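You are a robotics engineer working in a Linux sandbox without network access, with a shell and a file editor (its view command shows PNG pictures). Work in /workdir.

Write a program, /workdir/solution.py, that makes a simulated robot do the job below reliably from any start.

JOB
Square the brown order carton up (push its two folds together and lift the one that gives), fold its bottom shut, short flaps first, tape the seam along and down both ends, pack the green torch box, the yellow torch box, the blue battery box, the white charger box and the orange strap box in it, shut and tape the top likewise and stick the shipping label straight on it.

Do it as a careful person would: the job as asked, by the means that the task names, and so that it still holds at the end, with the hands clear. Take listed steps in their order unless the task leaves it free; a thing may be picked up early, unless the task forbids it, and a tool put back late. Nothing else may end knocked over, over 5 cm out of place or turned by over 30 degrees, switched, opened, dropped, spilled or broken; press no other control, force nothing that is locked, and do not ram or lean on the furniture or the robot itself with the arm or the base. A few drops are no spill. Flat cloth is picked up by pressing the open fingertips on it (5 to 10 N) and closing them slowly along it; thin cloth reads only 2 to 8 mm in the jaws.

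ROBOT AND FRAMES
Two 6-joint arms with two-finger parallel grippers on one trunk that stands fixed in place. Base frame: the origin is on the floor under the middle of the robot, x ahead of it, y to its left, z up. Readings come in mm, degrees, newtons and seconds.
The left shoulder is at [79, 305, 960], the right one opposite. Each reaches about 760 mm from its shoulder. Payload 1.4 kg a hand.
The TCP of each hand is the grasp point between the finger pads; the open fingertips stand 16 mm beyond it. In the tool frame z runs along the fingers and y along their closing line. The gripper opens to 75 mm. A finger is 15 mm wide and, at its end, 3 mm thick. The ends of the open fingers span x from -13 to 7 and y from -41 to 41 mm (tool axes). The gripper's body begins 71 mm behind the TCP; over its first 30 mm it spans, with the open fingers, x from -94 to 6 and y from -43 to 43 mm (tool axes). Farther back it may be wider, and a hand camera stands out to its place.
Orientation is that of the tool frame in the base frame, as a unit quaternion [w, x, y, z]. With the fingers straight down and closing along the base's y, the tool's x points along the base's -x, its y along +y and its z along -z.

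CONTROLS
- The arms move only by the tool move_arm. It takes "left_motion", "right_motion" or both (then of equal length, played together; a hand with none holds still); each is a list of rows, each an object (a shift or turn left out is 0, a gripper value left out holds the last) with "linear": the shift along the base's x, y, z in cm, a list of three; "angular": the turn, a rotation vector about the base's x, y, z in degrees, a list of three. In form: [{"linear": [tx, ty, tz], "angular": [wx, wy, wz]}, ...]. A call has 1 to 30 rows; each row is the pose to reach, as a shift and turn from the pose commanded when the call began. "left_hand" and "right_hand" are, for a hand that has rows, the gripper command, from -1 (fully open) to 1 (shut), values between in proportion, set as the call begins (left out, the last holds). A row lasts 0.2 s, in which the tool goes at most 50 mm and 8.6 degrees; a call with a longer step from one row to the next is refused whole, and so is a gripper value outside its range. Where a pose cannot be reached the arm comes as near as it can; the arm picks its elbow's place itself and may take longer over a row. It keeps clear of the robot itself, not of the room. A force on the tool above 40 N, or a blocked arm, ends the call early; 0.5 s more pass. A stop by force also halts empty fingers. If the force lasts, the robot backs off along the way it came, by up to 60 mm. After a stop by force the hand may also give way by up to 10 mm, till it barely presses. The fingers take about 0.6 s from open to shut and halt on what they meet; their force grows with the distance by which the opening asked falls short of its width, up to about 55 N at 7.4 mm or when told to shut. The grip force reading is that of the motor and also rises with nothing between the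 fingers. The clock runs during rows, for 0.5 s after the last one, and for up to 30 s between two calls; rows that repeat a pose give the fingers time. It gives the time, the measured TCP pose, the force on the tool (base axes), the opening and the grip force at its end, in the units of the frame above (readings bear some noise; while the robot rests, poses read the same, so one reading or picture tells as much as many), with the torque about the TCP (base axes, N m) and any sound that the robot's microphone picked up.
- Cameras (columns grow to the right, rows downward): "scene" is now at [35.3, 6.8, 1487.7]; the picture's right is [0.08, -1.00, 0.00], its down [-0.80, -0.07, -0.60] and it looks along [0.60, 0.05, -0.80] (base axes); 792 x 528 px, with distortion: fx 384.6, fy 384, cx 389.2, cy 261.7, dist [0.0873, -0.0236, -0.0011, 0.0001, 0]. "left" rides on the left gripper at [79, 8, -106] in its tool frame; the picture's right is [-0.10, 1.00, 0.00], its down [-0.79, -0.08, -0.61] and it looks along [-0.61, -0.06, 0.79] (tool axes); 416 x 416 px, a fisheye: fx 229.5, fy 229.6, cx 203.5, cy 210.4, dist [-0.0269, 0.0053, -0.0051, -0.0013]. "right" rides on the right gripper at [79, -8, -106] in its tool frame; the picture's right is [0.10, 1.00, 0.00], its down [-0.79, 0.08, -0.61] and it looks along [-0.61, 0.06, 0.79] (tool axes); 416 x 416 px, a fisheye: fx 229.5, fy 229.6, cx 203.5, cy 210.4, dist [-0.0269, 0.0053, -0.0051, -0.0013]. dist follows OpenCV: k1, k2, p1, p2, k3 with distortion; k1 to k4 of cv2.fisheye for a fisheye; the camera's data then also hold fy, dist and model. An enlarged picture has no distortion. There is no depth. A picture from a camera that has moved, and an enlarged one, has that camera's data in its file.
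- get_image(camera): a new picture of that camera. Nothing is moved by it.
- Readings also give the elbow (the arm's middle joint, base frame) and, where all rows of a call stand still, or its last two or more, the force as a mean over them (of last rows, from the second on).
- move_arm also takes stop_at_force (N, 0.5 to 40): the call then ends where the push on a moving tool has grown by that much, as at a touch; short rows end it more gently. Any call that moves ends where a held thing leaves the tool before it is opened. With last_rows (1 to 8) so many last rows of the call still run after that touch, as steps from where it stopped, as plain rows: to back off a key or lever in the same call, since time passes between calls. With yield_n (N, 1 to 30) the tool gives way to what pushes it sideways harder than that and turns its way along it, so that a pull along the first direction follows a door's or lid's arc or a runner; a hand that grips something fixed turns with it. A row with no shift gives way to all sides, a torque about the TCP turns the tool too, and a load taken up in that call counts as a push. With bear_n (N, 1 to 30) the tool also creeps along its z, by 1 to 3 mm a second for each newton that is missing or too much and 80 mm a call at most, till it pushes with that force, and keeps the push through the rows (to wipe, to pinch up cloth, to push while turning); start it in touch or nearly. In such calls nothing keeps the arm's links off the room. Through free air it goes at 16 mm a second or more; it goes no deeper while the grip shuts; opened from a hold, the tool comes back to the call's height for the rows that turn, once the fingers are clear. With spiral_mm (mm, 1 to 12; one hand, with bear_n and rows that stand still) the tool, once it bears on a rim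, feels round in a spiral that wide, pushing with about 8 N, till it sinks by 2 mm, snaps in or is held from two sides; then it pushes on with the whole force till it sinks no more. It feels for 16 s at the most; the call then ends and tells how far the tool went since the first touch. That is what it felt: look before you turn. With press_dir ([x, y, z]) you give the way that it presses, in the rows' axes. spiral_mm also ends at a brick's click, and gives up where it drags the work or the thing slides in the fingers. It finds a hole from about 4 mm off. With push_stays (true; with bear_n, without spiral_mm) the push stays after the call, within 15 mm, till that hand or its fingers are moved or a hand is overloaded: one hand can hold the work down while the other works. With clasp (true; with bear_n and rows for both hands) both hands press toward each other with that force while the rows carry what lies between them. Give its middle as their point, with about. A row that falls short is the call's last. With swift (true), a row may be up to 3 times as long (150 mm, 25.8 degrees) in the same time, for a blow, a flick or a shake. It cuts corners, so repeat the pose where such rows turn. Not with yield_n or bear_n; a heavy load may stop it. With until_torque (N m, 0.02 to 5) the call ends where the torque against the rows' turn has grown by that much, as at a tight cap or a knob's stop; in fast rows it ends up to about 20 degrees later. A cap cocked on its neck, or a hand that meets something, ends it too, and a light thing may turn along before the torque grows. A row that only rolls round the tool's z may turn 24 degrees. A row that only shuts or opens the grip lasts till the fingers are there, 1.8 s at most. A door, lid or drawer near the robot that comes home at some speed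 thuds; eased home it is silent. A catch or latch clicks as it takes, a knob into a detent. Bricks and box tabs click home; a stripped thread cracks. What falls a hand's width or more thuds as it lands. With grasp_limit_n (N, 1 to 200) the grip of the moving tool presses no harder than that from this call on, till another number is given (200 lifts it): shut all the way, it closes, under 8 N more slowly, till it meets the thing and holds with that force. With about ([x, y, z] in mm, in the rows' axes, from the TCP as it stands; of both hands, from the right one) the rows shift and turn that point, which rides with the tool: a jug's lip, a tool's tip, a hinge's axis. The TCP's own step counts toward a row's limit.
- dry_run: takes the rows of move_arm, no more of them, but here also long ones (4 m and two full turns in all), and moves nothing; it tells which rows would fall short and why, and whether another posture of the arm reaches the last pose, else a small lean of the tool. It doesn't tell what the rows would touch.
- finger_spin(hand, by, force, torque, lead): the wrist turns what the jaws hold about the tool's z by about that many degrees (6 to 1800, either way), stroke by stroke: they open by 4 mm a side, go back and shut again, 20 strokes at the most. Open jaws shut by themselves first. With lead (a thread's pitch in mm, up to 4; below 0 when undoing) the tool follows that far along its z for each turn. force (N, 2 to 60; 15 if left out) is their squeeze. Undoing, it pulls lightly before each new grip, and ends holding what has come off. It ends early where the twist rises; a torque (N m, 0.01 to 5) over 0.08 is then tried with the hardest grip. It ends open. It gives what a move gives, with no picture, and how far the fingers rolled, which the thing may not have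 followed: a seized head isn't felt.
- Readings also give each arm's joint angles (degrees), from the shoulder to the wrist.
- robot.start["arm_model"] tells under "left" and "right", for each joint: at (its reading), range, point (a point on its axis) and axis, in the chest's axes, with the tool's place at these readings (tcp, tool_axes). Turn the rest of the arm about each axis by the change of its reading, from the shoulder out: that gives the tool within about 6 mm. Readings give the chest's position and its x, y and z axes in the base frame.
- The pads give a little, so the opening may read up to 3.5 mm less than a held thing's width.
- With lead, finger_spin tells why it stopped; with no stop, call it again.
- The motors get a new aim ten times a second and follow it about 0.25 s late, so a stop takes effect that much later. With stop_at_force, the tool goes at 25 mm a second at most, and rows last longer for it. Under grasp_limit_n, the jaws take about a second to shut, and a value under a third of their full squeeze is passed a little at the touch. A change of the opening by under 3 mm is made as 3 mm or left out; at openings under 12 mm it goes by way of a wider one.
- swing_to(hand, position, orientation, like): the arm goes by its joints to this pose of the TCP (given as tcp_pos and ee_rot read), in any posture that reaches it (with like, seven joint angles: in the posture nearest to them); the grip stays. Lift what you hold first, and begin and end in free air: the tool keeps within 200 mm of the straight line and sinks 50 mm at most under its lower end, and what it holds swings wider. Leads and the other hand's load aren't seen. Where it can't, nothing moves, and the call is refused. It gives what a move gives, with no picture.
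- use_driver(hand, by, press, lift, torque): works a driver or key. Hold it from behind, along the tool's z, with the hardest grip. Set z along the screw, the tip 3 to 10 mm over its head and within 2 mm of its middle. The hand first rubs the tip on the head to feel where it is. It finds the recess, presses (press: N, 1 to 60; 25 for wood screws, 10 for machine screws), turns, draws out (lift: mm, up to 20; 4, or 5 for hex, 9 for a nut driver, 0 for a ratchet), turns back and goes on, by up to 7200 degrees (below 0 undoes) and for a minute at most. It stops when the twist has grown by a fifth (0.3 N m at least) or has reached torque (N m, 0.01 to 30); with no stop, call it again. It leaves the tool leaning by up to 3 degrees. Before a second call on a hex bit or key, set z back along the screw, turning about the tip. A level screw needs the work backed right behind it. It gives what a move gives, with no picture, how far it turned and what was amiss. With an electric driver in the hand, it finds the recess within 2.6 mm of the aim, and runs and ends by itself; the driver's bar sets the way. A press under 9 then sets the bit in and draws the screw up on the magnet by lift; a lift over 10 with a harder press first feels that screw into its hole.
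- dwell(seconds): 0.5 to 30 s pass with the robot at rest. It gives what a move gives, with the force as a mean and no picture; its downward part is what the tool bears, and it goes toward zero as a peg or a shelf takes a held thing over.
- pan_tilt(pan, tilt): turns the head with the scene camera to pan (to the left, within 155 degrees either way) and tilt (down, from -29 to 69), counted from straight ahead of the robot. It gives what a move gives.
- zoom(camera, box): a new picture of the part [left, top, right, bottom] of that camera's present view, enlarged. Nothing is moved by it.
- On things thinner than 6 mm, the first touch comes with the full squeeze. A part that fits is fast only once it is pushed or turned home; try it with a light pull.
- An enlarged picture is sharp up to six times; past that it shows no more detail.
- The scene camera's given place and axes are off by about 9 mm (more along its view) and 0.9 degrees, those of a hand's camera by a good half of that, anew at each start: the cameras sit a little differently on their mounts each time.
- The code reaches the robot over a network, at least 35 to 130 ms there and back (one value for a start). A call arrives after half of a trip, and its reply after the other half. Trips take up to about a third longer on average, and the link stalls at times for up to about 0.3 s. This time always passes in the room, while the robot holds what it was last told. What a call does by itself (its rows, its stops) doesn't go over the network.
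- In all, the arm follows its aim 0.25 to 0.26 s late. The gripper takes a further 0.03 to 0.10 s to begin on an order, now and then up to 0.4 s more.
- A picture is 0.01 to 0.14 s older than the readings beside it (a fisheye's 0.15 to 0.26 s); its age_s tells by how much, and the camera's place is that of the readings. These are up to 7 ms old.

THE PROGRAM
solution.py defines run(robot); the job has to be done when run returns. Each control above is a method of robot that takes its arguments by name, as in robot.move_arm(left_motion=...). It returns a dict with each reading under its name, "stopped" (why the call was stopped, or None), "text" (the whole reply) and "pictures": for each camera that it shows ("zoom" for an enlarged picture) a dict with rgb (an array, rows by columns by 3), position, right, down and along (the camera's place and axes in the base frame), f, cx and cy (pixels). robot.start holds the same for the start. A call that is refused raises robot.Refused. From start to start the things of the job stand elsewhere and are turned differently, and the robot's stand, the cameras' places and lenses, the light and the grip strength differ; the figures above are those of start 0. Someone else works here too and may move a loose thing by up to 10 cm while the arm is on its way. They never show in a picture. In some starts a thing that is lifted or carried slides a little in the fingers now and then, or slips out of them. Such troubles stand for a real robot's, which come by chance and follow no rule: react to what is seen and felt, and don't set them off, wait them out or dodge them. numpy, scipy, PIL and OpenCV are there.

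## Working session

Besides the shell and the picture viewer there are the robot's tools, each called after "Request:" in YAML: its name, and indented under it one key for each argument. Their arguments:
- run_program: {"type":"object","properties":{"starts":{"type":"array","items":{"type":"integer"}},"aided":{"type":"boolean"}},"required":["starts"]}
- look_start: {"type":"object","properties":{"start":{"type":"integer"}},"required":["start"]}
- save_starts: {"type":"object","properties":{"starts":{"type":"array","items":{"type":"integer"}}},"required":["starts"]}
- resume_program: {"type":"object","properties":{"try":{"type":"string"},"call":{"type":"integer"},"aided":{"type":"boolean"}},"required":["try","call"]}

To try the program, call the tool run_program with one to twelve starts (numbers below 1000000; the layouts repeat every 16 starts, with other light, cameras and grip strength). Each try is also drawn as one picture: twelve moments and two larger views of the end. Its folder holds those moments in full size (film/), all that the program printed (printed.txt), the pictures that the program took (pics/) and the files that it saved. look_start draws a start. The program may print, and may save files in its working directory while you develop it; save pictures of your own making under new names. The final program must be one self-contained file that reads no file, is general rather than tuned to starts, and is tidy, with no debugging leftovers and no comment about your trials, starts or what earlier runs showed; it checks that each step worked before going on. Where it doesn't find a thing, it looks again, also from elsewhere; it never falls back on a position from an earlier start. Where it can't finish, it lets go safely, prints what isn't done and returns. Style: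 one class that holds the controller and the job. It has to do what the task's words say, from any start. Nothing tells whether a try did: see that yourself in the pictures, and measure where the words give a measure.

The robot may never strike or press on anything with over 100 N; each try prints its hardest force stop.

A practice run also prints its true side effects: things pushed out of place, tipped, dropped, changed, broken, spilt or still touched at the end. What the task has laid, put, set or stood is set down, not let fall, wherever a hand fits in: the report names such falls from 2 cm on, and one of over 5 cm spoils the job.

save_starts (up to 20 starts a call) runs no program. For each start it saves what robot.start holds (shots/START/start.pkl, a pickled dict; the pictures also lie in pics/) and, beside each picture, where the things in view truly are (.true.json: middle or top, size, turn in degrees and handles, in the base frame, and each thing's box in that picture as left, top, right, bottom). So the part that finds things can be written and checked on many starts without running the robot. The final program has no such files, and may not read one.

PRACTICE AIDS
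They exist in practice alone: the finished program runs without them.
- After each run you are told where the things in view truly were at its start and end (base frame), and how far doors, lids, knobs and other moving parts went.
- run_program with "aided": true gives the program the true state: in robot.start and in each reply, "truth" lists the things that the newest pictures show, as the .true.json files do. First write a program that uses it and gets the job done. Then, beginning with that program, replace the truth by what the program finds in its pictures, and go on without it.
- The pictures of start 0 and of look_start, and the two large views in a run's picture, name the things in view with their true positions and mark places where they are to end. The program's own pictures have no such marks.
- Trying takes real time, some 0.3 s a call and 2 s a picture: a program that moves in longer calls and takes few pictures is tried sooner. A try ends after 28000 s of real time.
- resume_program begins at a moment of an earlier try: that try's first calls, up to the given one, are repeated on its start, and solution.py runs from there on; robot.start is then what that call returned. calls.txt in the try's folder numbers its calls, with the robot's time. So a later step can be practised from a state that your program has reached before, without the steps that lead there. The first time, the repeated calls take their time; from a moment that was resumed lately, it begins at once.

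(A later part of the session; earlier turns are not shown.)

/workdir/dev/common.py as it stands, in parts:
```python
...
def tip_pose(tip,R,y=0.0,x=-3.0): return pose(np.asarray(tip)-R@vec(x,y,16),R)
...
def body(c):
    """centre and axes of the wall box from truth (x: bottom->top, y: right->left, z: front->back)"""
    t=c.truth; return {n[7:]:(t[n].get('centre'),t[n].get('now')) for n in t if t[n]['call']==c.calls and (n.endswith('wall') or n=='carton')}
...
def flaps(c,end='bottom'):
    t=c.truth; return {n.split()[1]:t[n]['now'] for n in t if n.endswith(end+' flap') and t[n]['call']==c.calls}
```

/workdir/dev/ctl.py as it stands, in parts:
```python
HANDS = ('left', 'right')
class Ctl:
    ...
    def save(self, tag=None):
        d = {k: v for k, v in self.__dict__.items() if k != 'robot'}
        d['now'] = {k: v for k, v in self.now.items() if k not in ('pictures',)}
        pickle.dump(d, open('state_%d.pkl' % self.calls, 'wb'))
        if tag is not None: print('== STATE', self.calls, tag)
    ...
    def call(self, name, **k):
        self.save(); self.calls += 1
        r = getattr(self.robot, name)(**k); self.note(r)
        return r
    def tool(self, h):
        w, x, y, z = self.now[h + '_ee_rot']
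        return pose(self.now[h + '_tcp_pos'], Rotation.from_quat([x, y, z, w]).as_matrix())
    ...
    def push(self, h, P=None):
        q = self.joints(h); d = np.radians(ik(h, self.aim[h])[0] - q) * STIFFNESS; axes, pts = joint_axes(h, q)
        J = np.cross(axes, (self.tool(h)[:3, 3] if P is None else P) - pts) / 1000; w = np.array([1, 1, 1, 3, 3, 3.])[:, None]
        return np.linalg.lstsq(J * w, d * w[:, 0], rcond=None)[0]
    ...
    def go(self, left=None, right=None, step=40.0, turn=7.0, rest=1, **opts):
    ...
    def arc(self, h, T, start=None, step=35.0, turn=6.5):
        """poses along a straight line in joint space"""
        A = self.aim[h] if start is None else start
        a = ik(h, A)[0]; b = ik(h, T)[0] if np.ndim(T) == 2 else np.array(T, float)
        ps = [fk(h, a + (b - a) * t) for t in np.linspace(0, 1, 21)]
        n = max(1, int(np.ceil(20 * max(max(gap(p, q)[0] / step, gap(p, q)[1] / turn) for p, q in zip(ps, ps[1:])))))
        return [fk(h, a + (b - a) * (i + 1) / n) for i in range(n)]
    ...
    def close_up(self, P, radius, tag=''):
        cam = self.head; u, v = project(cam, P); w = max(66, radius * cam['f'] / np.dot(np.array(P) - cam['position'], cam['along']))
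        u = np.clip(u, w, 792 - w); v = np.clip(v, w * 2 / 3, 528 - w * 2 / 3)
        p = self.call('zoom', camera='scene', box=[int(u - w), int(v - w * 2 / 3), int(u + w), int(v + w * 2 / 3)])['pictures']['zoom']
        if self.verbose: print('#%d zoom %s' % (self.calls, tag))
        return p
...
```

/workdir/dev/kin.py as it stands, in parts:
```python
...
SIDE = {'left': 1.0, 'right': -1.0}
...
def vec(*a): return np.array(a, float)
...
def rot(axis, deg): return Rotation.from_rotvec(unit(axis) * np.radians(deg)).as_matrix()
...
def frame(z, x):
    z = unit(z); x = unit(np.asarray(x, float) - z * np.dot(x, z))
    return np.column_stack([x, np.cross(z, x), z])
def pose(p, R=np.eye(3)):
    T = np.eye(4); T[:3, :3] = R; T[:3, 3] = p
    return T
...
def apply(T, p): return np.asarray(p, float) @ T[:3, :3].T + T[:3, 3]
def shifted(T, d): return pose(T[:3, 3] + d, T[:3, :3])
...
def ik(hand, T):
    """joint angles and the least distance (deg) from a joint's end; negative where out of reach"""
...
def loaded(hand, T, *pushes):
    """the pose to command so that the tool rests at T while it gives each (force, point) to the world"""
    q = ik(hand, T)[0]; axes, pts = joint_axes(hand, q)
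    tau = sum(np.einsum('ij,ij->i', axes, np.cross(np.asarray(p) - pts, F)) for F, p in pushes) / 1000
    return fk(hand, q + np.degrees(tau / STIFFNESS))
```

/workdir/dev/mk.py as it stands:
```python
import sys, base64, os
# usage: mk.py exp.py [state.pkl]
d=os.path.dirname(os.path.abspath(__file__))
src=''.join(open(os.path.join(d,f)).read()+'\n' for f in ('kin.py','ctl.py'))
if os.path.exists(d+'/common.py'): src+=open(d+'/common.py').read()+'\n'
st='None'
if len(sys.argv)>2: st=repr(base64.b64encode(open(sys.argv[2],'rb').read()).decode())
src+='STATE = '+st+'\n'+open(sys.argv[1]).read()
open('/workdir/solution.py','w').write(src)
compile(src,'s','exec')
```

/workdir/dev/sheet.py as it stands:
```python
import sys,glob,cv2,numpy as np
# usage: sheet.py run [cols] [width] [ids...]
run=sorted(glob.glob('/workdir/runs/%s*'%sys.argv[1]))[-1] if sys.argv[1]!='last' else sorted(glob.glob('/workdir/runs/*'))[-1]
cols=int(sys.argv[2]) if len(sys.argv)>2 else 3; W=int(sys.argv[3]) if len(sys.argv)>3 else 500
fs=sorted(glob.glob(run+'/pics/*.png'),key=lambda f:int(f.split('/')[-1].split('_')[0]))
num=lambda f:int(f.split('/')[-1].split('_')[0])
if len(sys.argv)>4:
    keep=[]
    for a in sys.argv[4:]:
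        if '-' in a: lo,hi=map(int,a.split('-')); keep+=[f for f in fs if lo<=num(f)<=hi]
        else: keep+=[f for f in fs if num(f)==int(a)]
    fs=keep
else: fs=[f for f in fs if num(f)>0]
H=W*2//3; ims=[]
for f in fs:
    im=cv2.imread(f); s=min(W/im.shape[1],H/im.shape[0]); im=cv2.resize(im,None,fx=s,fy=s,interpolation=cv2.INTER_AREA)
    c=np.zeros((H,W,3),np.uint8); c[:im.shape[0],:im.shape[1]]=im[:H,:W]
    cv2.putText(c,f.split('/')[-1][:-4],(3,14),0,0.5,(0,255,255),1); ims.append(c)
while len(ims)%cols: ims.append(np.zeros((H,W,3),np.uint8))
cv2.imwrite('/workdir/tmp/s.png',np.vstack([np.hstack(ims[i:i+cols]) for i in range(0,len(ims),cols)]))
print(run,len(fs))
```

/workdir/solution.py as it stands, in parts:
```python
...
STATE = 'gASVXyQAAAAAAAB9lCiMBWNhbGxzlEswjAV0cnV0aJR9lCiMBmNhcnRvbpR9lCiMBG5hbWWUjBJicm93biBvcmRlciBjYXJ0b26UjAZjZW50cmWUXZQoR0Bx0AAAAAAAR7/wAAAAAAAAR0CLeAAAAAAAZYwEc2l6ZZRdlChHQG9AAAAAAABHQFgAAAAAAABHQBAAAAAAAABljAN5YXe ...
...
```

View /workdir/tmp/a.png

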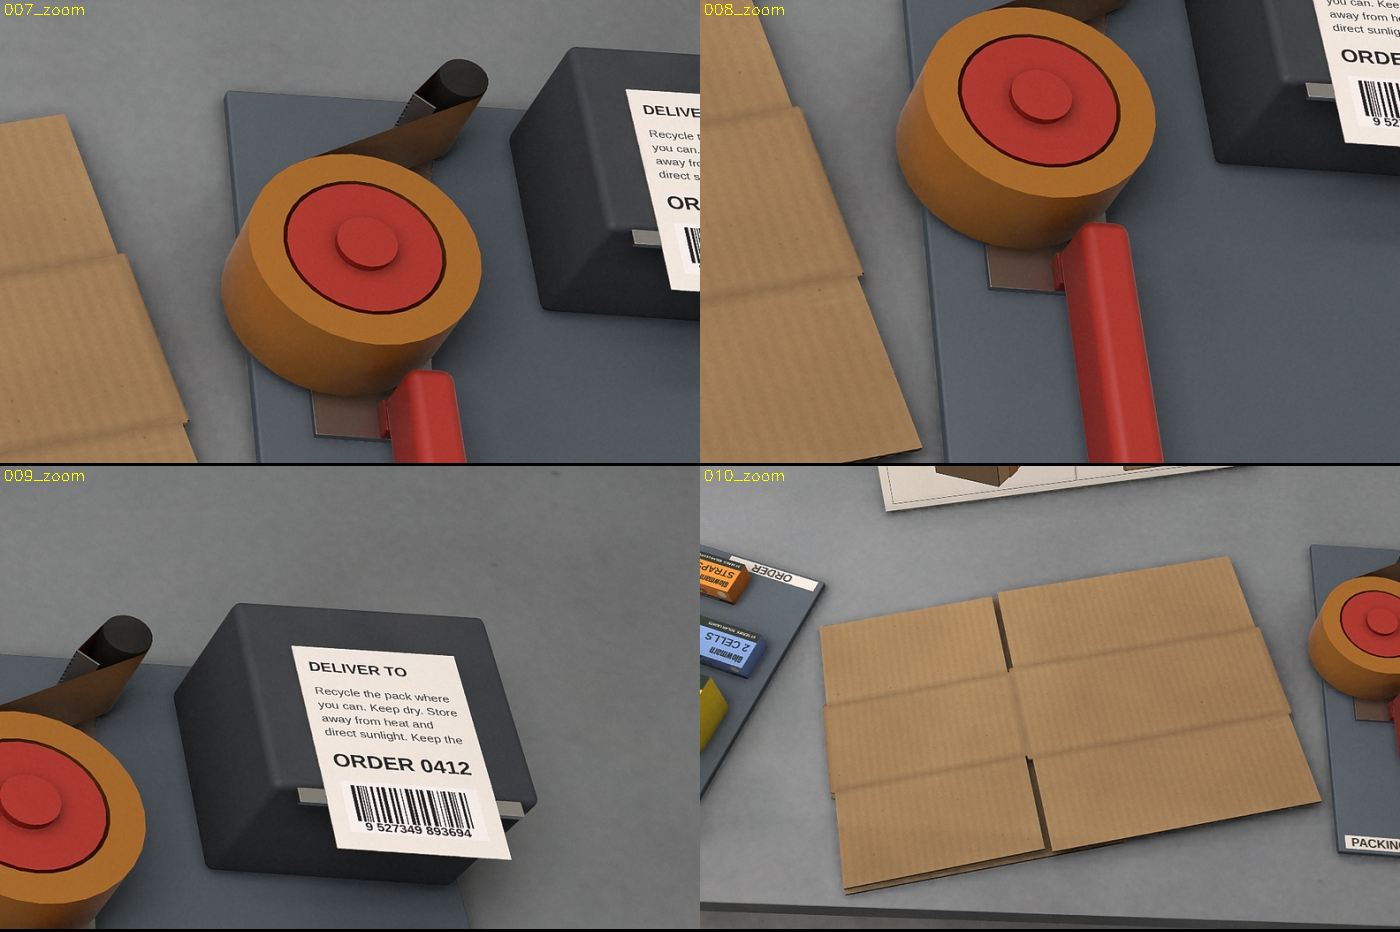

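```bash
cd /workdir && cat > dev/e16.py <<'E'
def run(robot):
    c=Ctl(robot,STATE); c.verbose=False
    C=pose([379,-3,927],rot(Z,2))
    def see(t):
        c.close_up(vec(380,0,950),260); b=body(c); print('>>',c.calls,t,flaps(c),b.get('left wall'),b.get('back wall'),c.push('left'),c.push('right'),apply(c.tool('left'),[1,0,16]),apply(c.tool('right'),[1,0,16]))
    def long(a,r=70):
        o={}; f=np.radians(a)
        for h in HANDS:
            s=SIDE[h]; R=rot(X,-s*35)@rot(Y,-(5 if s>0 else 30))@frame(-Z,-X)
            o[h]=C@tip_pose(vec(s*(90-r*np.sin(f)+8*np.cos(f)),s*30,r*np.cos(f)+5*np.sin(f)),R,x=1)
        return o
    c.go(left=shifted(c.aim['left'],vec(0,30,60)),right=shifted(c.aim['right'],vec(0,-30,60)))
    g=long(-15); c.go(left=c.arc('left',shifted(g['left'],vec(0,10,45))),right=c.arc('right',shifted(g['right'],vec(0,-10,45))))
    c.go(**g,step=15); see(-15)
    for a in (0,10,20,30,45,60,75,90,100):
        ok=c.go(**long(a),step=10,rest=1); see(a)
        if not ok: break
    c.save()
E
python3 - <<'E'
import sys; sys.path.insert(0,'/workdir/dev')
exec(open('/workdir/dev/kin.py').read()+open('/workdir/dev/ctl.py').read()+open('/workdir/dev/common.py').read())
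C=pose([379,-3,927],rot(Z,2))
def long(a,r=70):
        o={}; f=np.radians(a)
        for h in HANDS:
            s=SIDE[h]; R=rot(X,-s*35)@rot(Y,-(5 if s>0 else 30))@frame(-Z,-X)
            o[h]=C@tip_pose(vec(s*(90-r*np.sin(f)+8*np.cos(f)),s*30,r*np.cos(f)+5*np.sin(f)),R,x=1)
        return o
for a in (-15,30,100):
    for h in HANDS: print(a,h,ik(h,long(a)[h]),ik(h,shifted(long(a)[h],vec(0,10*SIDE[h],45)))[1])
E
python3 dev/mk.py dev/e16.py runs/040_start9/state_67.pkl
```

```text
-15 left (array([19.4, 51.4, 31.4, 77.7, 60. , 28.3]), np.float64(4.273286588491083)) -11.139613827881828
-15 right (array([ 45.4, -22.9, 128.8,  29.2,  89. ,  53.4]), np.float64(46.184195724943606)) 48.03772759517871
30 left (array([22. , 31.9, 65.7, 61.5, 60.9, 31. ]), np.float64(26.495197833780345)) 14.121332522288384
30 right (array([ 37.3, -12.9, 122.7,  25.8,  83.3,  47.7]), np.float64(52.250552975923384)) 51.43446799963199
100 left (array([24.5, 23.7, 94.2, 40. , 61.8, 33.7]), np.float64(48.04551089872506)) 37.892273537638374
100 right (array([ 32.6,  -0.6, 128.5,   8.2,  80. ,  44.3]), np.float64(46.54662632957874)) 53.15763912154259
```

```bash
cd /workdir && sed -i 's/R=rot(X,-s\*35)@rot(Y,-(5 if s>0 else 30))/R=rot(X,-s*(52 if s>0 else 35))@rot(Y,-(8 if s>0 else 30))/' dev/e16.py && python3 - <<'E'
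exec(open('/workdir/dev/kin.py').read()+open('/workdir/dev/ctl.py').read()+open('/workdir/dev/common.py').read())
C=pose([379,-3,927],rot(Z,2))
def long(a,r=70):
        o={}; f=np.radians(a)
        for h in HANDS:
            s=SIDE[h]; R=rot(X,-s*(52 if s>0 else 35))@rot(Y,-(8 if s>0 else 30))@frame(-Z,-X)
            o[h]=C@tip_pose(vec(s*(90-r*np.sin(f)+8*np.cos(f)),s*30,r*np.cos(f)+5*np.sin(f)),R,x=1)
        return o
for a in (-15,30,100):
    for h in HANDS: print(a,h,ik(h,long(a)[h]),ik(h,shifted(long(a)[h],vec(0,10*SIDE[h],45)))[1])
E
python3 dev/mk.py dev/e16.py runs/040_start9/state_67.pkl
```

```text
-15 left (array([15.1, 35.6, 68.7, 44.9, 45.2, 34. ]), np.float64(40.77385857390805)) 25.583944548551628
-15 right (array([ 45.4, -22.9, 128.8,  29.2,  89. ,  53.4]), np.float64(46.184195724943606)) 48.03772759517871
30 left (array([17.4, 23. , 88.9, 35.5, 46.4, 36.6]), np.float64(44.36001100367754)) 41.341336281918046
30 right (array([ 37.3, -12.9, 122.7,  25.8,  83.3,  47.7]), np.float64(52.250552975923384)) 51.43446799963199
100 left (array([ 19.5,  19.1, 111.5,  15.2,  47.5,  39.1]), np.float64(45.54558046213003)) 44.73490312324336
100 right (array([ 32.6,  -0.6, 128.5,   8.2,  80. ,  44.3]), np.float64(46.54662632957874)) 53.15763912154259
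```

Request:
resume_program:
  try: "040_start9"
  call: 67
  aided: true

```text
start 9: the program ran to its end; ended at 120 s after 20 calls; force stops 1, the hardest at 44 N; side effects: od carton back bottom is still touched; od carton front bottom is still touched; picture: runs/041_start9/film.png
truly, at the start (base frame, mm): brown order carton middle [399.0, 126.0, 742.0], turned -87.0 degrees; green torch box middle [551.0, 375.0, 776.0], turned -128.0 degrees; brown order carton inside top [357.0, 124.0, 833.0], turned -87.0 degrees; yellow torch box middle [480.0, 431.0, 776.0], turned -128.0 degrees; blue battery box middle [450.0, 521.0, 759.0], turned -128.0 degrees; white charger box middle [385.0, 440.0, 765.0], turned -128.0 degrees; orange strap box middle [363.0, 524.0, 760.0], turned -128.0 degrees; shipping label middle [488.0, -412.0, 823.0], turned -83.0 degrees; brown order carton back bottom flap middle [314.0, -58.0, 752.0], turned to 0.0 degrees (shut 90.0, open 0.0); brown order carton front bottom flap middle [305.0, 122.0, 742.0], turned to 0.0 degrees (shut 90.0, open 0.0); brown order carton back wall middle [407.0, -54.0, 752.0], turned to 178.0 degrees (shut 90.0, open 0.0); brown order carton left bottom flap middle [308.0, 157.0, 749.0], turned to 0.0 degrees (shut 90.0, open 0.0); order board middle [457.0, 449.0, 744.0], turned -128.0 degrees; brown order carton left wall middle [397.0, 161.0, 749.0], turned to 2.0 degrees (shut 90.0, open 0.0); brown order carton back top flap middle [501.0, -49.0, 752.0], turned to 0.0 degrees (shut 90.0, open 0.0); brown order carton left top flap middle [487.0, 165.0, 749.0], turned to 0.0 degrees (shut 90.0, open 0.0)
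truly, at the end (base frame, mm): brown order carton middle [323.0, 0.0, 879.0], turned -79.0 degrees; green torch box middle [551.0, 375.0, 776.0], turned -128.0 degrees; brown order carton inside top [413.0, 18.0, 921.0], turned -79.0 degrees; yellow torch box middle [480.0, 431.0, 776.0], turned -128.0 degrees; blue battery box middle [450.0, 521.0, 759.0], turned -128.0 degrees; white charger box middle [385.0, 440.0, 765.0], turned -128.0 degrees; orange strap box middle [363.0, 524.0, 760.0], turned -128.0 degrees; shipping label middle [488.0, -412.0, 823.0], turned -83.0 degrees; brown order carton front bottom flap middle [325.0, 1.0, 973.0], turned to 2.2 degrees (shut 90.0, open 0.0); brown order carton back bottom flap middle [503.0, 32.0, 972.0], turned to 1.5 degrees (shut 90.0, open 0.0); brown order carton right bottom flap middle [431.0, -70.0, 948.0], turned to 57.7 degrees (shut 90.0, open 0.0); brown order carton left bottom flap middle [396.0, 103.0, 948.0], turned to 56.6 degrees (shut 90.0, open 0.0); brown order carton back wall middle [504.0, 32.0, 879.0], turned to 91.1 degrees (shut 90.0, open 0.0); brown order carton right wall middle [438.0, -108.0, 879.0], turned to 88.9 degrees (shut 90.0, open 0.0); brown order carton left wall middle [389.0, 141.0, 879.0], turned to 88.9 degrees (shut 90.0, open 0.0); brown order carton front top flap middle [320.0, 0.0, 786.0], turned to -2.6 degrees (shut 90.0, open 0.0)
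truly, parts that move: brown order carton back bottom flap turns from 90 (shut) to 0 (open) degrees: 0 at the start, -1.5 to 4.1 on the way, 1.5 at the end; brown order carton front bottom flap turns from 90 (shut) to 0 (open) degrees: 0 at the start, -1.8 to 4.1 on the way, 2.2 at the end; brown order carton back wall turns from 90 (shut) to 0 (open) degrees: 178 at the start, 90.1 to 178 on the way, 91.1 at the end; brown order carton left bottom flap turns from 90 (shut) to 0 (open) degrees: 0 at the start, 0 to 99.9 on the way, 56.6 at the end; brown order carton left wall turns from 90 (shut) to 0 (open) degrees: 2 at the start, 2 to 89.9 on the way, 88.9 at the end; brown order carton back top flap turns from 90 (shut) to 0 (open) degrees: 0 at the start, 0 to 14.1 on the way, 5.5 at the end; brown order carton left top flap turns from 90 (shut) to 0 (open) degrees: 0 at the start, 0 to 0 on the way, -0 at the end; brown order carton right wall turns from 90 (shut) to 0 (open) degrees: 86.5 at the start, 86.5 to 89.9 on the way, 88.9 at the end
>> 71 -15 {'back': -1.5, 'front': -0.9, 'left': 56.6, 'right': 57.8} ([375.0, 124.0, 879.0], 87.9) ([471.0, -3.0, 879.0], 92.1) [ 0.1 -0.7 -0.3] [ 1.2  2.5 -2.5] [494.   32.8 993.7] [263.8 -38.4 997.3]
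>> 73 0 {'back': 1.0, 'front': 0.9, 'left': 56.6, 'right': 57.8} ([369.0, 126.0, 879.0], 88.0) ([468.0, 1.0, 879.0], 92.0) [-0.8 -0.8 -0.3] [ 1.   1.7 -1.4] [481.3  33.2 998. ] [280.  -38.8 997.2]
>> 75 10 {'back': 3.6, 'front': 3.5, 'left': 56.7, 'right': 57.9} ([371.0, 128.0, 879.0], 89.7) ([469.0, 6.0, 879.0], 90.3) [-2.4 -1.2 -0.6] [ 2.9  3.1 -2.9] [478.5  36.4 999.8] [285.9 -38.8 997.1]
>> 77 20 {'back': 4.0, 'front': 3.9, 'left': 56.7, 'right': 57.9} ([371.0, 130.0, 879.0], 89.9) ([472.0, 10.0, 879.0], 90.1) [-4.9 -1.6 -0.9] [ 5.4  5.  -5.2] [ 480.4   39.8 1000. ] [290.4 -39.  997.2]
>> 79 30 {'back': 4.0, 'front': 4.0, 'left': 56.7, 'right': 57.9} ([372.0, 132.0, 879.0], 89.9) ([475.0, 14.0, 879.0], 90.1) [-7.3 -2.2 -1.6] [ 7.9  7.5 -8.3] [ 482.9   43.6 1000.6] [294.5 -38.3 996.9]
>> 81 45 {'back': 4.0, 'front': 4.0, 'left': 56.7, 'right': 57.9} ([376.0, 134.0, 879.0], 89.9) ([480.0, 18.0, 879.0], 90.1) [-10.3  -2.9  -2.8] [ 11.2  11.2 -12.9] [ 486.8   46.9 1001.3] [301.3 -36.7 994.5]
>> 83 60 {'back': 4.1, 'front': 4.1, 'left': 56.8, 'right': 57.9} ([383.0, 136.0, 878.0], 89.9) ([489.0, 21.0, 878.0], 90.1) [-12.9  -3.3  -4.6] [ 14.1  15.6 -17.9] [ 493.8   49.  1002.4] [311.1 -34.6 992.4]
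>> 85 75 {'back': 4.1, 'front': 4.1, 'left': 56.8, 'right': 57.9} ([392.0, 139.0, 877.0], 89.9) ([500.0, 25.0, 877.0], 90.1) [-15.9  -3.5  -5.8] [ 16.6  20.1 -22.5] [ 504.6   53.3 1000.4] [322.6 -31.9 990.3]
   ! ['stops so far: 1, the hardest at 44 N', 'stopped in row 3 (right hand): the force on the tool passed its limit at 44 N (the readings are from after the stop); the commanded pose is now the measured one']
   STOPPED stopped in row 3 (right hand): the force on the tool passed its limit at 44 N (the readings are from after the stop); the commanded pose is now the measured one
#86  l p [ 518.6   70.9 1014.7] e [0. 0. 0.] F [-3.3  0.8 -2. ] P [0.  0.1 0. ] w 0.0 q [ 15  16 105  -3  62  39]
#86  r p [ 315.4  -38.7 1003.5] e [0. 0. 0.] F [-0.4 -1.   1.8] P [-0.   0.1  0. ] w 0.0 q [ 33 -11 123  22  72  45]
>> 87 90 {'back': 1.4, 'front': 2.1, 'left': 56.6, 'right': 57.7} ([389.0, 141.0, 879.0], 88.9) ([504.0, 32.0, 879.0], 91.1) [0.  0.1 0. ] [-0.   0.1  0. ] [ 528.1   60.1 1007.6] [320.9 -28.4 992.5]
```

```bash
cd /workdir
cat > tmp/s1.py <<'E'
exec(open('/workdir/dev/kin.py').read()+open('/workdir/dev/ctl.py').read()+open('/workdir/dev/common.py').read())
def strad(C,tip,psi,chi,rho,w,e=-1):
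    # e=-1 near flap, +1 far flap; tip = inner fingertip
    R=rot(Z,chi)@rot(X,psi)@rot(Y,-e*rho)@frame(-Y,-Z)
    side=np.sign((rot(Z,chi)@rot(X,psi)@frame(-Y,-Z))[:,1]@(-e*X))
    return C@pose(tip-R@vec(5,side*(w/2+2),16),R)
for xc in (380,450):
  for zc in (927,840):
    C=pose([xc,10,zc])
    for e in (-1,1):
      for psi,chi in ((25,0),(25,15),(35,10),(45,10)):
        out=[]
        for tip,rho in ((vec(e*65,140,60),0),(vec(e*65,70,-3),0),(vec(e*20,70,-3),55),(vec(e*20,145,10),55)):
            q,m=ik('left',strad(C,tip,psi,chi,rho,45,e)); out.append('%s %3.0f'%(q[3:].round().astype(int),m))
        print(xc,zc,e,psi,chi,' | '.join(out))
E
python3 tmp/s1.py
```

```text
380 927 -1 25 0 [ 65  25 -87]  23 | [ 16  31 -52]  29 | [25 28 -6]  26 | [ 57  25 -35]  23
380 927 -1 25 15 [ 34  32 -49]  30 | [ -5  45 -27]  23 | [-1 38 18]  36 | [24 29 -3]  27
380 927 -1 35 10 [ 49  39 -58]  37 | [ 15  49 -38]  35 | [21 43  7]  41 | [ 41  37 -12]  35
380 927 -1 45 10 [ 54  51 -55]  34 | [ 27  58 -39]  44 | [33 53  6]  51 | [46 48 -9]  42
380 927 1 25 0 [ 74  25 -88]  14 | [ 37  27 -66]  25 | [  24   28 -115]   3 | [  56   25 -145] -27
380 927 1 25 15 [ 36  29 -56]  27 | [  6  36 -41]  34 | [ -4  40 -89]  29 | [  19   30 -108]  10
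380 927 1 35 10 [ 56  37 -67]  32 | [ 30  42 -52]  40 | [  19   45 -100]  18 | [  38   38 -119]  -1
380 927 1 45 10 [ 64  48 -66]  24 | [ 41  51 -54]  47 | [  31   54 -102]  16 | [  44   49 -117]   1
380 840 -1 25 0 [ 43  25 -87]  23 | [-11  31 -52]  25 | [ 6 28 -6]  26 | [ 38  25 -35]  23
380 840 -1 25 15 [  9  32 -49]  22 | [-39  45 -27]  13 | [-24  38  18]  34 | [ 2 29 -3]  27
380 840 -1 35 10 [ 27  39 -58]  32 | [-12  49 -38]  23 | [ 0 43  7]  41 | [ 20  37 -12]  35
380 840 -1 45 10 [ 33  51 -55]  38 | [  3  58 -39]  31 | [13 53  6]  51 | [26 48 -9]  46
380 840 1 25 0 [ 56  25 -88]  23 | [ 21  27 -66]  25 | [   3   28 -115]   3 | [  37   25 -145] -27
380 840 1 25 15 [ 17  29 -56]  27 | [-12  36 -41]  34 | [-28  40 -89]  29 | [  -4   30 -108]  10
380 840 1 35 10 [ 37  37 -67]  35 | [ 12  42 -52]  40 | [  -3   45 -100]  18 | [  17   38 -119]  -1
380 840 1 45 10 [ 44  48 -66]  44 | [ 24  51 -54]  49 | [  11   54 -102]  16 | [  24   49 -117]   1
450 927 -1 25 0 [ 65  25 -88]  23 | [ 22  28 -59]  26 | [ 35  27 -11]  25 | [ 63  25 -35]  23
450 927 -1 25 15 [ 30  31 -51]  29 | [ -4  41 -33]  37 | [ 5 36 15]  34 | [26 29 -3]  27
450 927 -1 35 10 [ 48  38 -62]  36 | [ 18  45 -44]  43 | [28 42  3]  40 | [ 45  37 -13]  35
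450 927 -1 45 10 [ 55  49 -60]  33 | [ 30  55 -45]  53 | [40 51  2]  48 | [ 52  47 -12]  36
450 927 1 25 0 [ 91  25 -88]  -3 | [ 52  26 -70]  24 | [  33   27 -120]  -2 | [  62   25 -145] -27
450 927 1 25 15 [ 43  29 -57]  27 | [ 15  34 -43]  32 | [  2  38 -92]  26 | [  21   30 -109]   9
450 927 1 35 10 [ 66  37 -68]  22 | [ 41  41 -55]  39 | [  25   43 -105]  13 | [  42   38 -120]  -2
450 927 1 45 10 [ 77  47 -67]  11 | [ 54  50 -57]  31 | [  37   52 -106]  12 | [  49   48 -119]  -1
450 840 -1 25 0 [ 45  25 -88]  23 | [  1  28 -59]  26 | [ 18  27 -11]  25 | [ 46  25 -35]  23
450 840 -1 25 15 [  8  31 -51]  29 | [-30  41 -33]  28 | [-14  36  15]  34 | [ 7 29 -3]  27
450 840 -1 35 10 [ 27  38 -62]  36 | [ -4  45 -44]  39 | [10 42  3]  40 | [ 27  37 -13]  35
450 840 -1 45 10 [ 34  49 -60]  47 | [  9  55 -45]  46 | [22 51  2]  49 | [ 33  47 -12]  45
450 840 1 25 0 [ 68  25 -88]  20 | [ 36  26 -70]  24 | [  16   27 -120]  -2 | [  44   25 -145] -27
450 840 1 25 15 [ 25  29 -57]  27 | [ -1  34 -43]  32 | [-18  38 -92]  26 | [   2   30 -109]   9
450 840 1 35 10 [ 47  37 -68]  35 | [ 24  41 -55]  39 | [   7   43 -105]  13 | [  23   38 -120]  -2
450 840 1 45 10 [ 55  47 -67]  33 | [ 36  50 -57]  48 | [  19   52 -106]  12 | [  31   48 -119]  -1
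```

```bash
cd /workdir && cat >> dev/common.py <<'E'
def strad(C,tip,rho,w=55,psi=22,chi=13):
    R=rot(Z,chi)@rot(X,psi)@rot(Y,rho)@frame(-Y,-Z)
    return C@pose(tip-R@vec(5,np.sign(R[0,1])*(w/2+2),16),R)
def on_flap(a,r,off=5):
    """inward and upward distance from the crease of a point on the outer face"""
    f=np.radians(a); return r*np.sin(f)-off*np.cos(f), r*np.cos(f)+off*np.sin(f)
E
cat > dev/e17.py <<'E'
def run(robot):
    c=Ctl(robot,STATE); c.verbose=False
    C=pose([379,-3,927],rot(Z,2))
    def see(t):
        c.close_up(vec(380,0,950),240); b=body(c); print('>>',c.calls,t,flaps(c),b.get('left wall'),b.get('back wall'),c.push('left'),c.push('right'))
    def short(h,a,r=73,x=-10,F=0):
        s=SIDE[h]; R=rot(X,-s*22)@rot(Y,-12)@frame(-Z,-X); u,v=on_flap(a,r); tip=vec(x,s*(125-u),v); f=np.radians(a)
        return loaded(h,C@tip_pose(tip,R,x=1),(C[:3,:3]@vec(0,-s*np.cos(f),-np.sin(f))*F,apply(C,tip)))
    c.go(**{h:[short(h,a,F=6) for a in (60,80,98)] for h in HANDS},step=15); see('down')
    for i in range(3): c.call('dwell',seconds=30)
    c.go(**{h:[short(h,a) for a in (80,60,35)] for h in HANDS},step=15); see('90 s')
    def left(a,rho=0,x=-60,F=0,r=50,G=0):
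        u,v=on_flap(a,r); tip=vec(x,125-u,v); f=np.radians(a); T=strad(C,tip,rho); g=np.radians(rho)
        return loaded('left',T,(C[:3,:3]@vec(0,-np.cos(f),-np.sin(f))*F,apply(C,tip)),(C[:3,:3]@vec(np.cos(g),0,-np.sin(g))*G,apply(T,[-20,-27,-10])))
    c.go(left=shifted(c.aim['left'],vec(0,40,50)),right=short('right',35,x=45))
    c.go(left=c.arc('left',shifted(left(-20),vec(0,25,10))),grip={'left':55})
    c.go(left=[left(a) for a in (0,30)],step=15); see('in')
    c.go(left=[left(a,F=F) for a,F in ((55,0),(75,4),(96,8))],right=[short('right',a,x=45,F=F) for a,F in ((55,0),(75,3),(96,6))],step=12); see('flat')
    for rho,x,G in ((15,-45,1),(30,-30,2.5),(45,-15,4),(55,-2,4)):
        ok=c.go(left=left(96,rho,x,8,G=G),step=10,turn=5); see(rho)
        if not ok: return
    c.go(right=[short('right',a,x=45) for a in (80,60,35)],step=15); see('right off')
    c.save()
E
python3 dev/mk.py dev/e17.py runs/040_start9/state_67.pkl
```

```text
(no output)
```

Request:
resume_program:
  try: "040_start9"
  call: 67
  aided: true

```text
start 9: the program ran to its end; ended at 220 s after 23 calls; force stops 0; side effects: od carton left bottom is still touched; od carton front bottom is still touched; picture: runs/042_start9/film.png
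truly, at the start (base frame, mm): brown order carton middle [399.0, 126.0, 742.0], turned -87.0 degrees; green torch box middle [551.0, 375.0, 776.0], turned -128.0 degrees; brown order carton inside top [357.0, 124.0, 833.0], turned -87.0 degrees; yellow torch box middle [480.0, 431.0, 776.0], turned -128.0 degrees; blue battery box middle [450.0, 521.0, 759.0], turned -128.0 degrees; white charger box middle [385.0, 440.0, 765.0], turned -128.0 degrees; orange strap box middle [363.0, 524.0, 760.0], turned -128.0 degrees; shipping label middle [488.0, -412.0, 823.0], turned -83.0 degrees; brown order carton back bottom flap middle [314.0, -58.0, 752.0], turned to 0.0 degrees (shut 90.0, open 0.0); brown order carton front bottom flap middle [305.0, 122.0, 742.0], turned to 0.0 degrees (shut 90.0, open 0.0); brown order carton back wall middle [407.0, -54.0, 752.0], turned to 178.0 degrees (shut 90.0, open 0.0); brown order carton left bottom flap middle [308.0, 157.0, 749.0], turned to 0.0 degrees (shut 90.0, open 0.0); order board middle [457.0, 449.0, 744.0], turned -128.0 degrees; brown order carton left wall middle [397.0, 161.0, 749.0], turned to 2.0 degrees (shut 90.0, open 0.0); brown order carton back top flap middle [501.0, -49.0, 752.0], turned to 0.0 degrees (shut 90.0, open 0.0); brown order carton left top flap middle [487.0, 165.0, 749.0], turned to 0.0 degrees (shut 90.0, open 0.0)
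truly, at the end (base frame, mm): brown order carton middle [326.0, 2.0, 879.0], turned -91.0 degrees; green torch box middle [551.0, 375.0, 776.0], turned -128.0 degrees; brown order carton inside top [418.0, 2.0, 919.0], turned -91.0 degrees; yellow torch box middle [480.0, 431.0, 776.0], turned -128.0 degrees; blue battery box middle [450.0, 521.0, 759.0], turned -128.0 degrees; white charger box middle [385.0, 440.0, 765.0], turned -128.0 degrees; orange strap box middle [363.0, 524.0, 760.0], turned -128.0 degrees; shipping label middle [488.0, -412.0, 823.0], turned -83.0 degrees; brown order carton right bottom flap middle [419.0, -84.0, 929.0], turned to 79.5 degrees (shut 90.0, open 0.0); brown order carton front bottom flap middle [346.0, 2.0, 969.0], turned to 23.4 degrees (shut 90.0, open 0.0); brown order carton left bottom flap middle [417.0, 80.0, 912.0], turned to 101.2 degrees (shut 90.0, open 0.0); brown order carton left wall middle [419.0, 125.0, 877.0], turned to 87.9 degrees (shut 90.0, open 0.0); brown order carton back bottom flap middle [512.0, -6.0, 969.0], turned to -0.6 degrees (shut 90.0, open 0.0); brown order carton right wall middle [416.0, -128.0, 877.0], turned to 87.9 degrees (shut 90.0, open 0.0); brown order carton back wall middle [509.0, -6.0, 875.0], turned to 92.1 degrees (shut 90.0, open 0.0); brown order carton front top flap middle [322.0, 2.0, 785.0], turned to -1.5 degrees (shut 90.0, open 0.0)
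truly, parts that move: brown order carton back bottom flap turns from 90 (shut) to 0 (open) degrees: 0 at the start, -6.4 to 0 on the way, -0.6 at the end; brown order carton front bottom flap turns from 90 (shut) to 0 (open) degrees: 0 at the start, -0.9 to 23.4 on the way, 23.4 at the end; brown order carton back wall turns from 90 (shut) to 0 (open) degrees: 178 at the start, 90.5 to 178 on the way, 92.1 at the end; brown order carton left bottom flap turns from 90 (shut) to 0 (open) degrees: 0 at the start, 0 to 110.2 on the way, 101.2 at the end; brown order carton left wall turns from 90 (shut) to 0 (open) degrees: 2 at the start, 2 to 89.6 on the way, 87.9 at the end; brown order carton back top flap turns from 90 (shut) to 0 (open) degrees: 0 at the start, 0 to 0 on the way, 0 at the end; brown order carton left top flap turns from 90 (shut) to 0 (open) degrees: 0 at the start, 0 to 0 on the way, -0 at the end; brown order carton right bottom flap turns from 90 (shut) to 0 (open) degrees: 57.8 at the start, 57.8 to 98.8 on the way, 79.5 at the end
>> 69 down {'back': -1.4, 'front': -0.9, 'left': 98.1, 'right': 97.6} ([375.0, 124.0, 879.0], 87.9) ([471.0, -3.0, 879.0], 92.1) [-0.3  0.5 -3.8] [ 0.2 -0.2 -4.8]
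>> 74 90 s {'back': -1.3, 'front': -0.8, 'left': 58.7, 'right': 58.9} ([375.0, 124.0, 879.0], 87.8) ([471.0, -4.0, 879.0], 92.2) [-0.3  0.2  1. ] [-0.1 -0.1  0.5]
>> 78 in {'back': -1.3, 'front': -0.8, 'left': 58.7, 'right': 58.9} ([375.0, 124.0, 879.0], 87.8) ([471.0, -4.0, 879.0], 92.2) [ 1.4 -3.5 -1.9] [ 0.1  0.5 -0.8]
>> 80 flat {'back': -6.4, 'front': -0.8, 'left': 110.2, 'right': 69.0} ([382.0, 124.0, 879.0], 87.9) ([478.0, -3.0, 879.0], 92.1) [ 0.1 -3.1 -7.5] [  0.    3.8 -13.7]
>> 82 15 {'back': -4.4, 'front': 5.7, 'left': 109.7, 'right': 71.8} ([392.0, 124.0, 878.0], 88.0) ([488.0, -3.0, 877.0], 92.0) [ 0.5 -0.7 -5.8] [ -1.1   2.7 -11.7]
>> 84 30 {'back': -2.0, 'front': 8.4, 'left': 106.8, 'right': 76.5} ([408.0, 124.0, 877.0], 89.1) ([501.0, -3.0, 875.0], 90.9) [ 1.4 -0.6 -6.6] [-1.5  2.  -9.7]
>> 86 45 {'back': -1.3, 'front': 12.9, 'left': 104.0, 'right': 78.1} ([414.0, 124.0, 877.0], 89.6) ([504.0, -4.0, 875.0], 90.5) [  4.1  -3.2 -10. ] [-1.4  2.  -9.4]
>> 88 55 {'back': -1.2, 'front': 23.4, 'left': 101.3, 'right': 79.4} ([418.0, 125.0, 877.0], 87.8) ([509.0, -6.0, 875.0], 92.2) [  5.3  -4.6 -11.1] [-1.5  1.9 -8.8]
>> 90 right off {'back': -0.6, 'front': 23.4, 'left': 101.2, 'right': 79.5} ([419.0, 125.0, 877.0], 87.9) ([509.0, -6.0, 875.0], 92.1) [  5.1  -4.3 -10.9] [-0.3 -0.   0.6]
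```

```bash
cd /workdir
cat > dev/e18.py <<'E'
def run(robot):
    c=Ctl(robot,STATE); c.verbose=False
    C=pose([379,-3,927],rot(Z,2)); RC=C[:3,:3]
    def see(t):
        c.close_up(vec(380,0,950),240); b=body(c); print('>>',c.calls,t,list(flaps(c).items()),b.get('left wall'),b.get('back wall')[0],c.push('left'),c.push('right'))
    def right(a,r=70,x=25,F=0):
        R=rot(Z,-10)@rot(X,-45)@frame(Y,-Z); u,v=on_flap(a,r); tip=vec(x,u-125,v); f=np.radians(a)
        return loaded('right',C@tip_pose(tip,R,x=5),(RC@vec(0,np.cos(f),-np.sin(f))*F,apply(C,tip)))
    def left(a,rho=0,x=-55,F=0,r=52,G=0):
        u,v=on_flap(a,r); tip=vec(x,125-u,v); f=np.radians(a); T=strad(C,tip,rho,50); g=np.radians(rho/2)
        return loaded('left',T,(RC@vec(0,-np.cos(f),-np.sin(f))*F,apply(C,tip)),(RC@vec(np.cos(g),0,-np.sin(g))*G,apply(T,[-10,-25,5])))
    def far(a,r=72,F=0,y=-60):
        R=rot(X,52)@rot(Y,-8)@frame(-Z,-X); u,v=on_flap(a,r,8); tip=vec(90-u,y,v); f=np.radians(a)
        return loaded('right',C@tip_pose(tip,R,x=3),(RC@vec(-np.cos(f),0,-np.sin(f))*F,apply(C,tip)))
    def near(a,r,F=0,y=50,w=50,G=0):
        R=rot(X,-35)@frame(-Z,Y); u,v=on_flap(a,r,7); tip=vec(u-90,y,v); f=np.radians(a)
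        T=C@pose(tip+vec(w/2+1,0,0)-R@vec(5,0,16),R)
        return loaded('left',T,(RC@vec(np.cos(f),0,-np.sin(f))*F,apply(C,tip)),(-Z*G,apply(C,tip+vec(w,0,0))))
    c.go(left=shifted(c.aim['left'],vec(0,40,50)),right=shifted(c.aim['right'],vec(0,-40,40)))
    c.go(left=c.arc('left',shifted(left(-20),vec(0,25,10))),right=c.arc('right',right(-10)),grip={'left':50})
    c.go(left=[left(a) for a in (0,30)],right=[right(a) for a in (10,30)],step=15)
    c.go(left=[left(a,F=F) for a,F in ((55,0),(75,3),(92,5.5))],right=[right(a,F=F) for a,F in ((55,0),(75,2),(94,4.5))],step=12); see('flat')
    for rho,G in ((30,1),(50,2.5),(65,4),(80,5)):
        ok=c.go(left=left(92,rho,F=5.5,G=G),step=10,turn=5); see(rho)
        if not ok: return
    c.go(right=[right(a) for a in (70,40)]+[shifted(right(40),vec(0,-60,50))],step=20); see('right off')
    c.go(right=c.arc('right',shifted(far(-15),vec(0,-70,20)))); c.go(right=far(-15),step=20)
    c.go(right=[far(a,F=F) for a,F in ((0,0),(20,2),(45,4))],step=12); see('far 45')
    c.go(right=[far(a,F=F) for a,F in ((70,4),(90,6))],step=12); see('far 90')
    c.go(left=[left(92,60),left(92,40),shifted(left(92,40),vec(-15,70,25))],step=15); see('out')
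    c.go(left=c.arc('left',shifted(near(-10,70),vec(0,60,45)))); c.go(left=[shifted(near(-10,70),vec(0,0,35)),near(-10,70)],step=20)
    c.go(left=[near(a,r,F) for a,r,F in ((5,70,0),(25,70,2),(45,70,4))],step=12); see('near 45')
    c.go(left=[near(a,r,F,G=G) for a,r,F,G in ((70,68,4,0),(85,65,5,0),(90,64,6,6))],step=12); see('near 90')
    c.go(right=[far(90),shifted(far(90),vec(0,-60,70))],step=20); see('held')
    c.save()
E
python3 dev/mk.py dev/e18.py runs/040_start9/state_67.pkl
```

```text
(no output)
```

Request:
resume_program:
  try: "040_start9"
  call: 67
  aided: true

```text
start 9: the program crashed; ended at 125 s after 15 calls; force stops 0; side effects: od carton left bottom is still touched; od carton front bottom is still touched; picture: runs/043_start9/film.png
truly, at the start (base frame, mm): brown order carton middle [399.0, 126.0, 742.0], turned -87.0 degrees; green torch box middle [551.0, 375.0, 776.0], turned -128.0 degrees; brown order carton inside top [357.0, 124.0, 833.0], turned -87.0 degrees; yellow torch box middle [480.0, 431.0, 776.0], turned -128.0 degrees; blue battery box middle [450.0, 521.0, 759.0], turned -128.0 degrees; white charger box middle [385.0, 440.0, 765.0], turned -128.0 degrees; orange strap box middle [363.0, 524.0, 760.0], turned -128.0 degrees; shipping label middle [488.0, -412.0, 823.0], turned -83.0 degrees; brown order carton back bottom flap middle [314.0, -58.0, 752.0], turned to 0.0 degrees (shut 90.0, open 0.0); brown order carton front bottom flap middle [305.0, 122.0, 742.0], turned to 0.0 degrees (shut 90.0, open 0.0); brown order carton back wall middle [407.0, -54.0, 752.0], turned to 178.0 degrees (shut 90.0, open 0.0); brown order carton left bottom flap middle [308.0, 157.0, 749.0],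 turned to 0.0 degrees (shut 90.0, open 0.0); order board middle [457.0, 449.0, 744.0], turned -128.0 degrees; brown order carton left wall middle [397.0, 161.0, 749.0], turned to 2.0 degrees (shut 90.0, open 0.0); brown order carton back top flap middle [501.0, -49.0, 752.0], turned to 0.0 degrees (shut 90.0, open 0.0); brown order carton left top flap middle [487.0, 165.0, 749.0], turned to 0.0 degrees (shut 90.0, open 0.0)
truly, at the end (base frame, mm): brown order carton middle [300.0, -5.0, 881.0], turned -87.0 degrees; green torch box middle [551.0, 375.0, 776.0], turned -128.0 degrees; brown order carton inside top [392.0, 0.0, 922.0], turned -87.0 degrees; yellow torch box middle [480.0, 431.0, 776.0], turned -128.0 degrees; blue battery box middle [450.0, 521.0, 759.0], turned -128.0 degrees; white charger box middle [385.0, 440.0, 765.0], turned -128.0 degrees; shipping label middle [488.0, -412.0, 823.0], turned -83.0 degrees; brown order carton left bottom flap middle [387.0, 79.0, 918.0], turned to 97.7 degrees (shut 90.0, open 0.0); brown order carton front bottom flap middle [330.0, -3.0, 964.0], turned to 39.7 degrees (shut 90.0, open 0.0); brown order carton left wall middle [385.0, 124.0, 880.0], turned to 87.8 degrees (shut 90.0, open 0.0); brown order carton right bottom flap middle [398.0, -84.0, 930.0], turned to 84.1 degrees (shut 90.0, open 0.0); brown order carton right wall middle [399.0, -130.0, 881.0], turned to 87.8 degrees (shut 90.0, open 0.0); brown order carton left top flap middle [384.0, 123.0, 790.0], turned to -0.0 degrees (shut 90.0, open 0.0); brown order carton back bottom flap middle [486.0, -1.0, 973.0], turned to -1.4 degrees (shut 90.0, open 0.0); brown order carton front top flap middle [300.0, -5.0, 788.0], turned to 0.6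 degrees (shut 90.0, open 0.0); brown order carton back wall middle [484.0, -2.0, 879.0], turned to 92.2 degrees (shut 90.0, open 0.0)
truly, parts that move: brown order carton back bottom flap turns from 90 (shut) to 0 (open) degrees: 0 at the start, -1.5 to 0 on the way, -1.4 at the end; brown order carton front bottom flap turns from 90 (shut) to 0 (open) degrees: 0 at the start, -0.9 to 39.7 on the way, 39.7 at the end; brown order carton back wall turns from 90 (shut) to 0 (open) degrees: 178 at the start, 90.3 to 178 on the way, 92.2 at the end; brown order carton left bottom flap turns from 90 (shut) to 0 (open) degrees: 0 at the start, 0 to 97.7 on the way, 97.7 at the end; brown order carton left wall turns from 90 (shut) to 0 (open) degrees: 2 at the start, 2 to 89.7 on the way, 87.8 at the end; brown order carton back top flap turns from 90 (shut) to 0 (open) degrees: 0 at the start, 0 to 0 on the way, 0 at the end; brown order carton left top flap turns from 90 (shut) to 0 (open) degrees: 0 at the start, 0 to 0 on the way, -0 at the end; brown order carton right bottom flap turns from 90 (shut) to 0 (open) degrees: 57.8 at the start, 57.8 to 90 on the way, 84.1 at the end
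>> 72 flat [('back', -1.5), ('front', 0.7), ('left', 83.8), ('right', 89.7)] ([375.0, 123.0, 879.0], 88.0) [471.0, -3.0, 879.0] [ 2.1 -7.1 -9.3] [ 0.2  0.4 -4.3]
>> 74 30 [('back', -1.4), ('front', 7.0), ('left', 91.2), ('right', 90.0)] ([379.0, 123.0, 879.0], 89.1) [473.0, -3.0, 879.0] [ 0.3 -1.4 -4.5] [ 0.1  0.5 -4.3]
>> 76 50 [('back', -1.4), ('front', 15.3), ('left', 92.4), ('right', 89.8)] ([387.0, 124.0, 879.0], 89.7) [479.0, -3.0, 879.0] [ 0.9  0.3 -4.1] [-0.2  0.4 -4.1]
>> 78 65 [('back', -1.4), ('front', 28.1), ('left', 94.9), ('right', 90.0)] ([387.0, 124.0, 879.0], 89.6) [479.0, -3.0, 879.0] [ 1.   1.6 -4. ] [-0.2  0.5 -4.1]
>> 80 80 [('back', -1.4), ('front', 39.2), ('left', 97.5), ('right', 90.0)] ([385.0, 123.0, 879.0], 88.2) [480.0, -3.0, 879.0] [ 1.7  1.5 -4.8] [-0.4  0.4 -4. ]
Traceback (most recent call last):
  File "solution.py", line 314, in run
    c.go(right=[right(a) for a in (70,40)]+[shifted(right(40),vec(0,-60,50))],step=20); see('right off')
                                                                                        ~~~^^^^^^^^^^^^^
  File "solution.py", line 293, in see
    c.close_up(vec(380,0,950),240); b=body(c); print('>>',c.calls,t,list(flaps(c).items()),b.get('left wall'),b.get('back wall')[0],c.push('left'),c.push('right'))
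                                                                                                              ~~~~~~~~~~~~~~~~~~^^^
TypeError: 'NoneType' object is not subscriptable
```

```bash
cd /workdir && python3 dev/sheet.py last 3 520 && sed -i "s/b.get('back wall')\[0\]/b.get('back wall')/" dev/e18.py && python3 dev/mk.py dev/e18.py runs/040_start9/state_67.pkl
```

```text
/workdir/runs/043_start9 7
```

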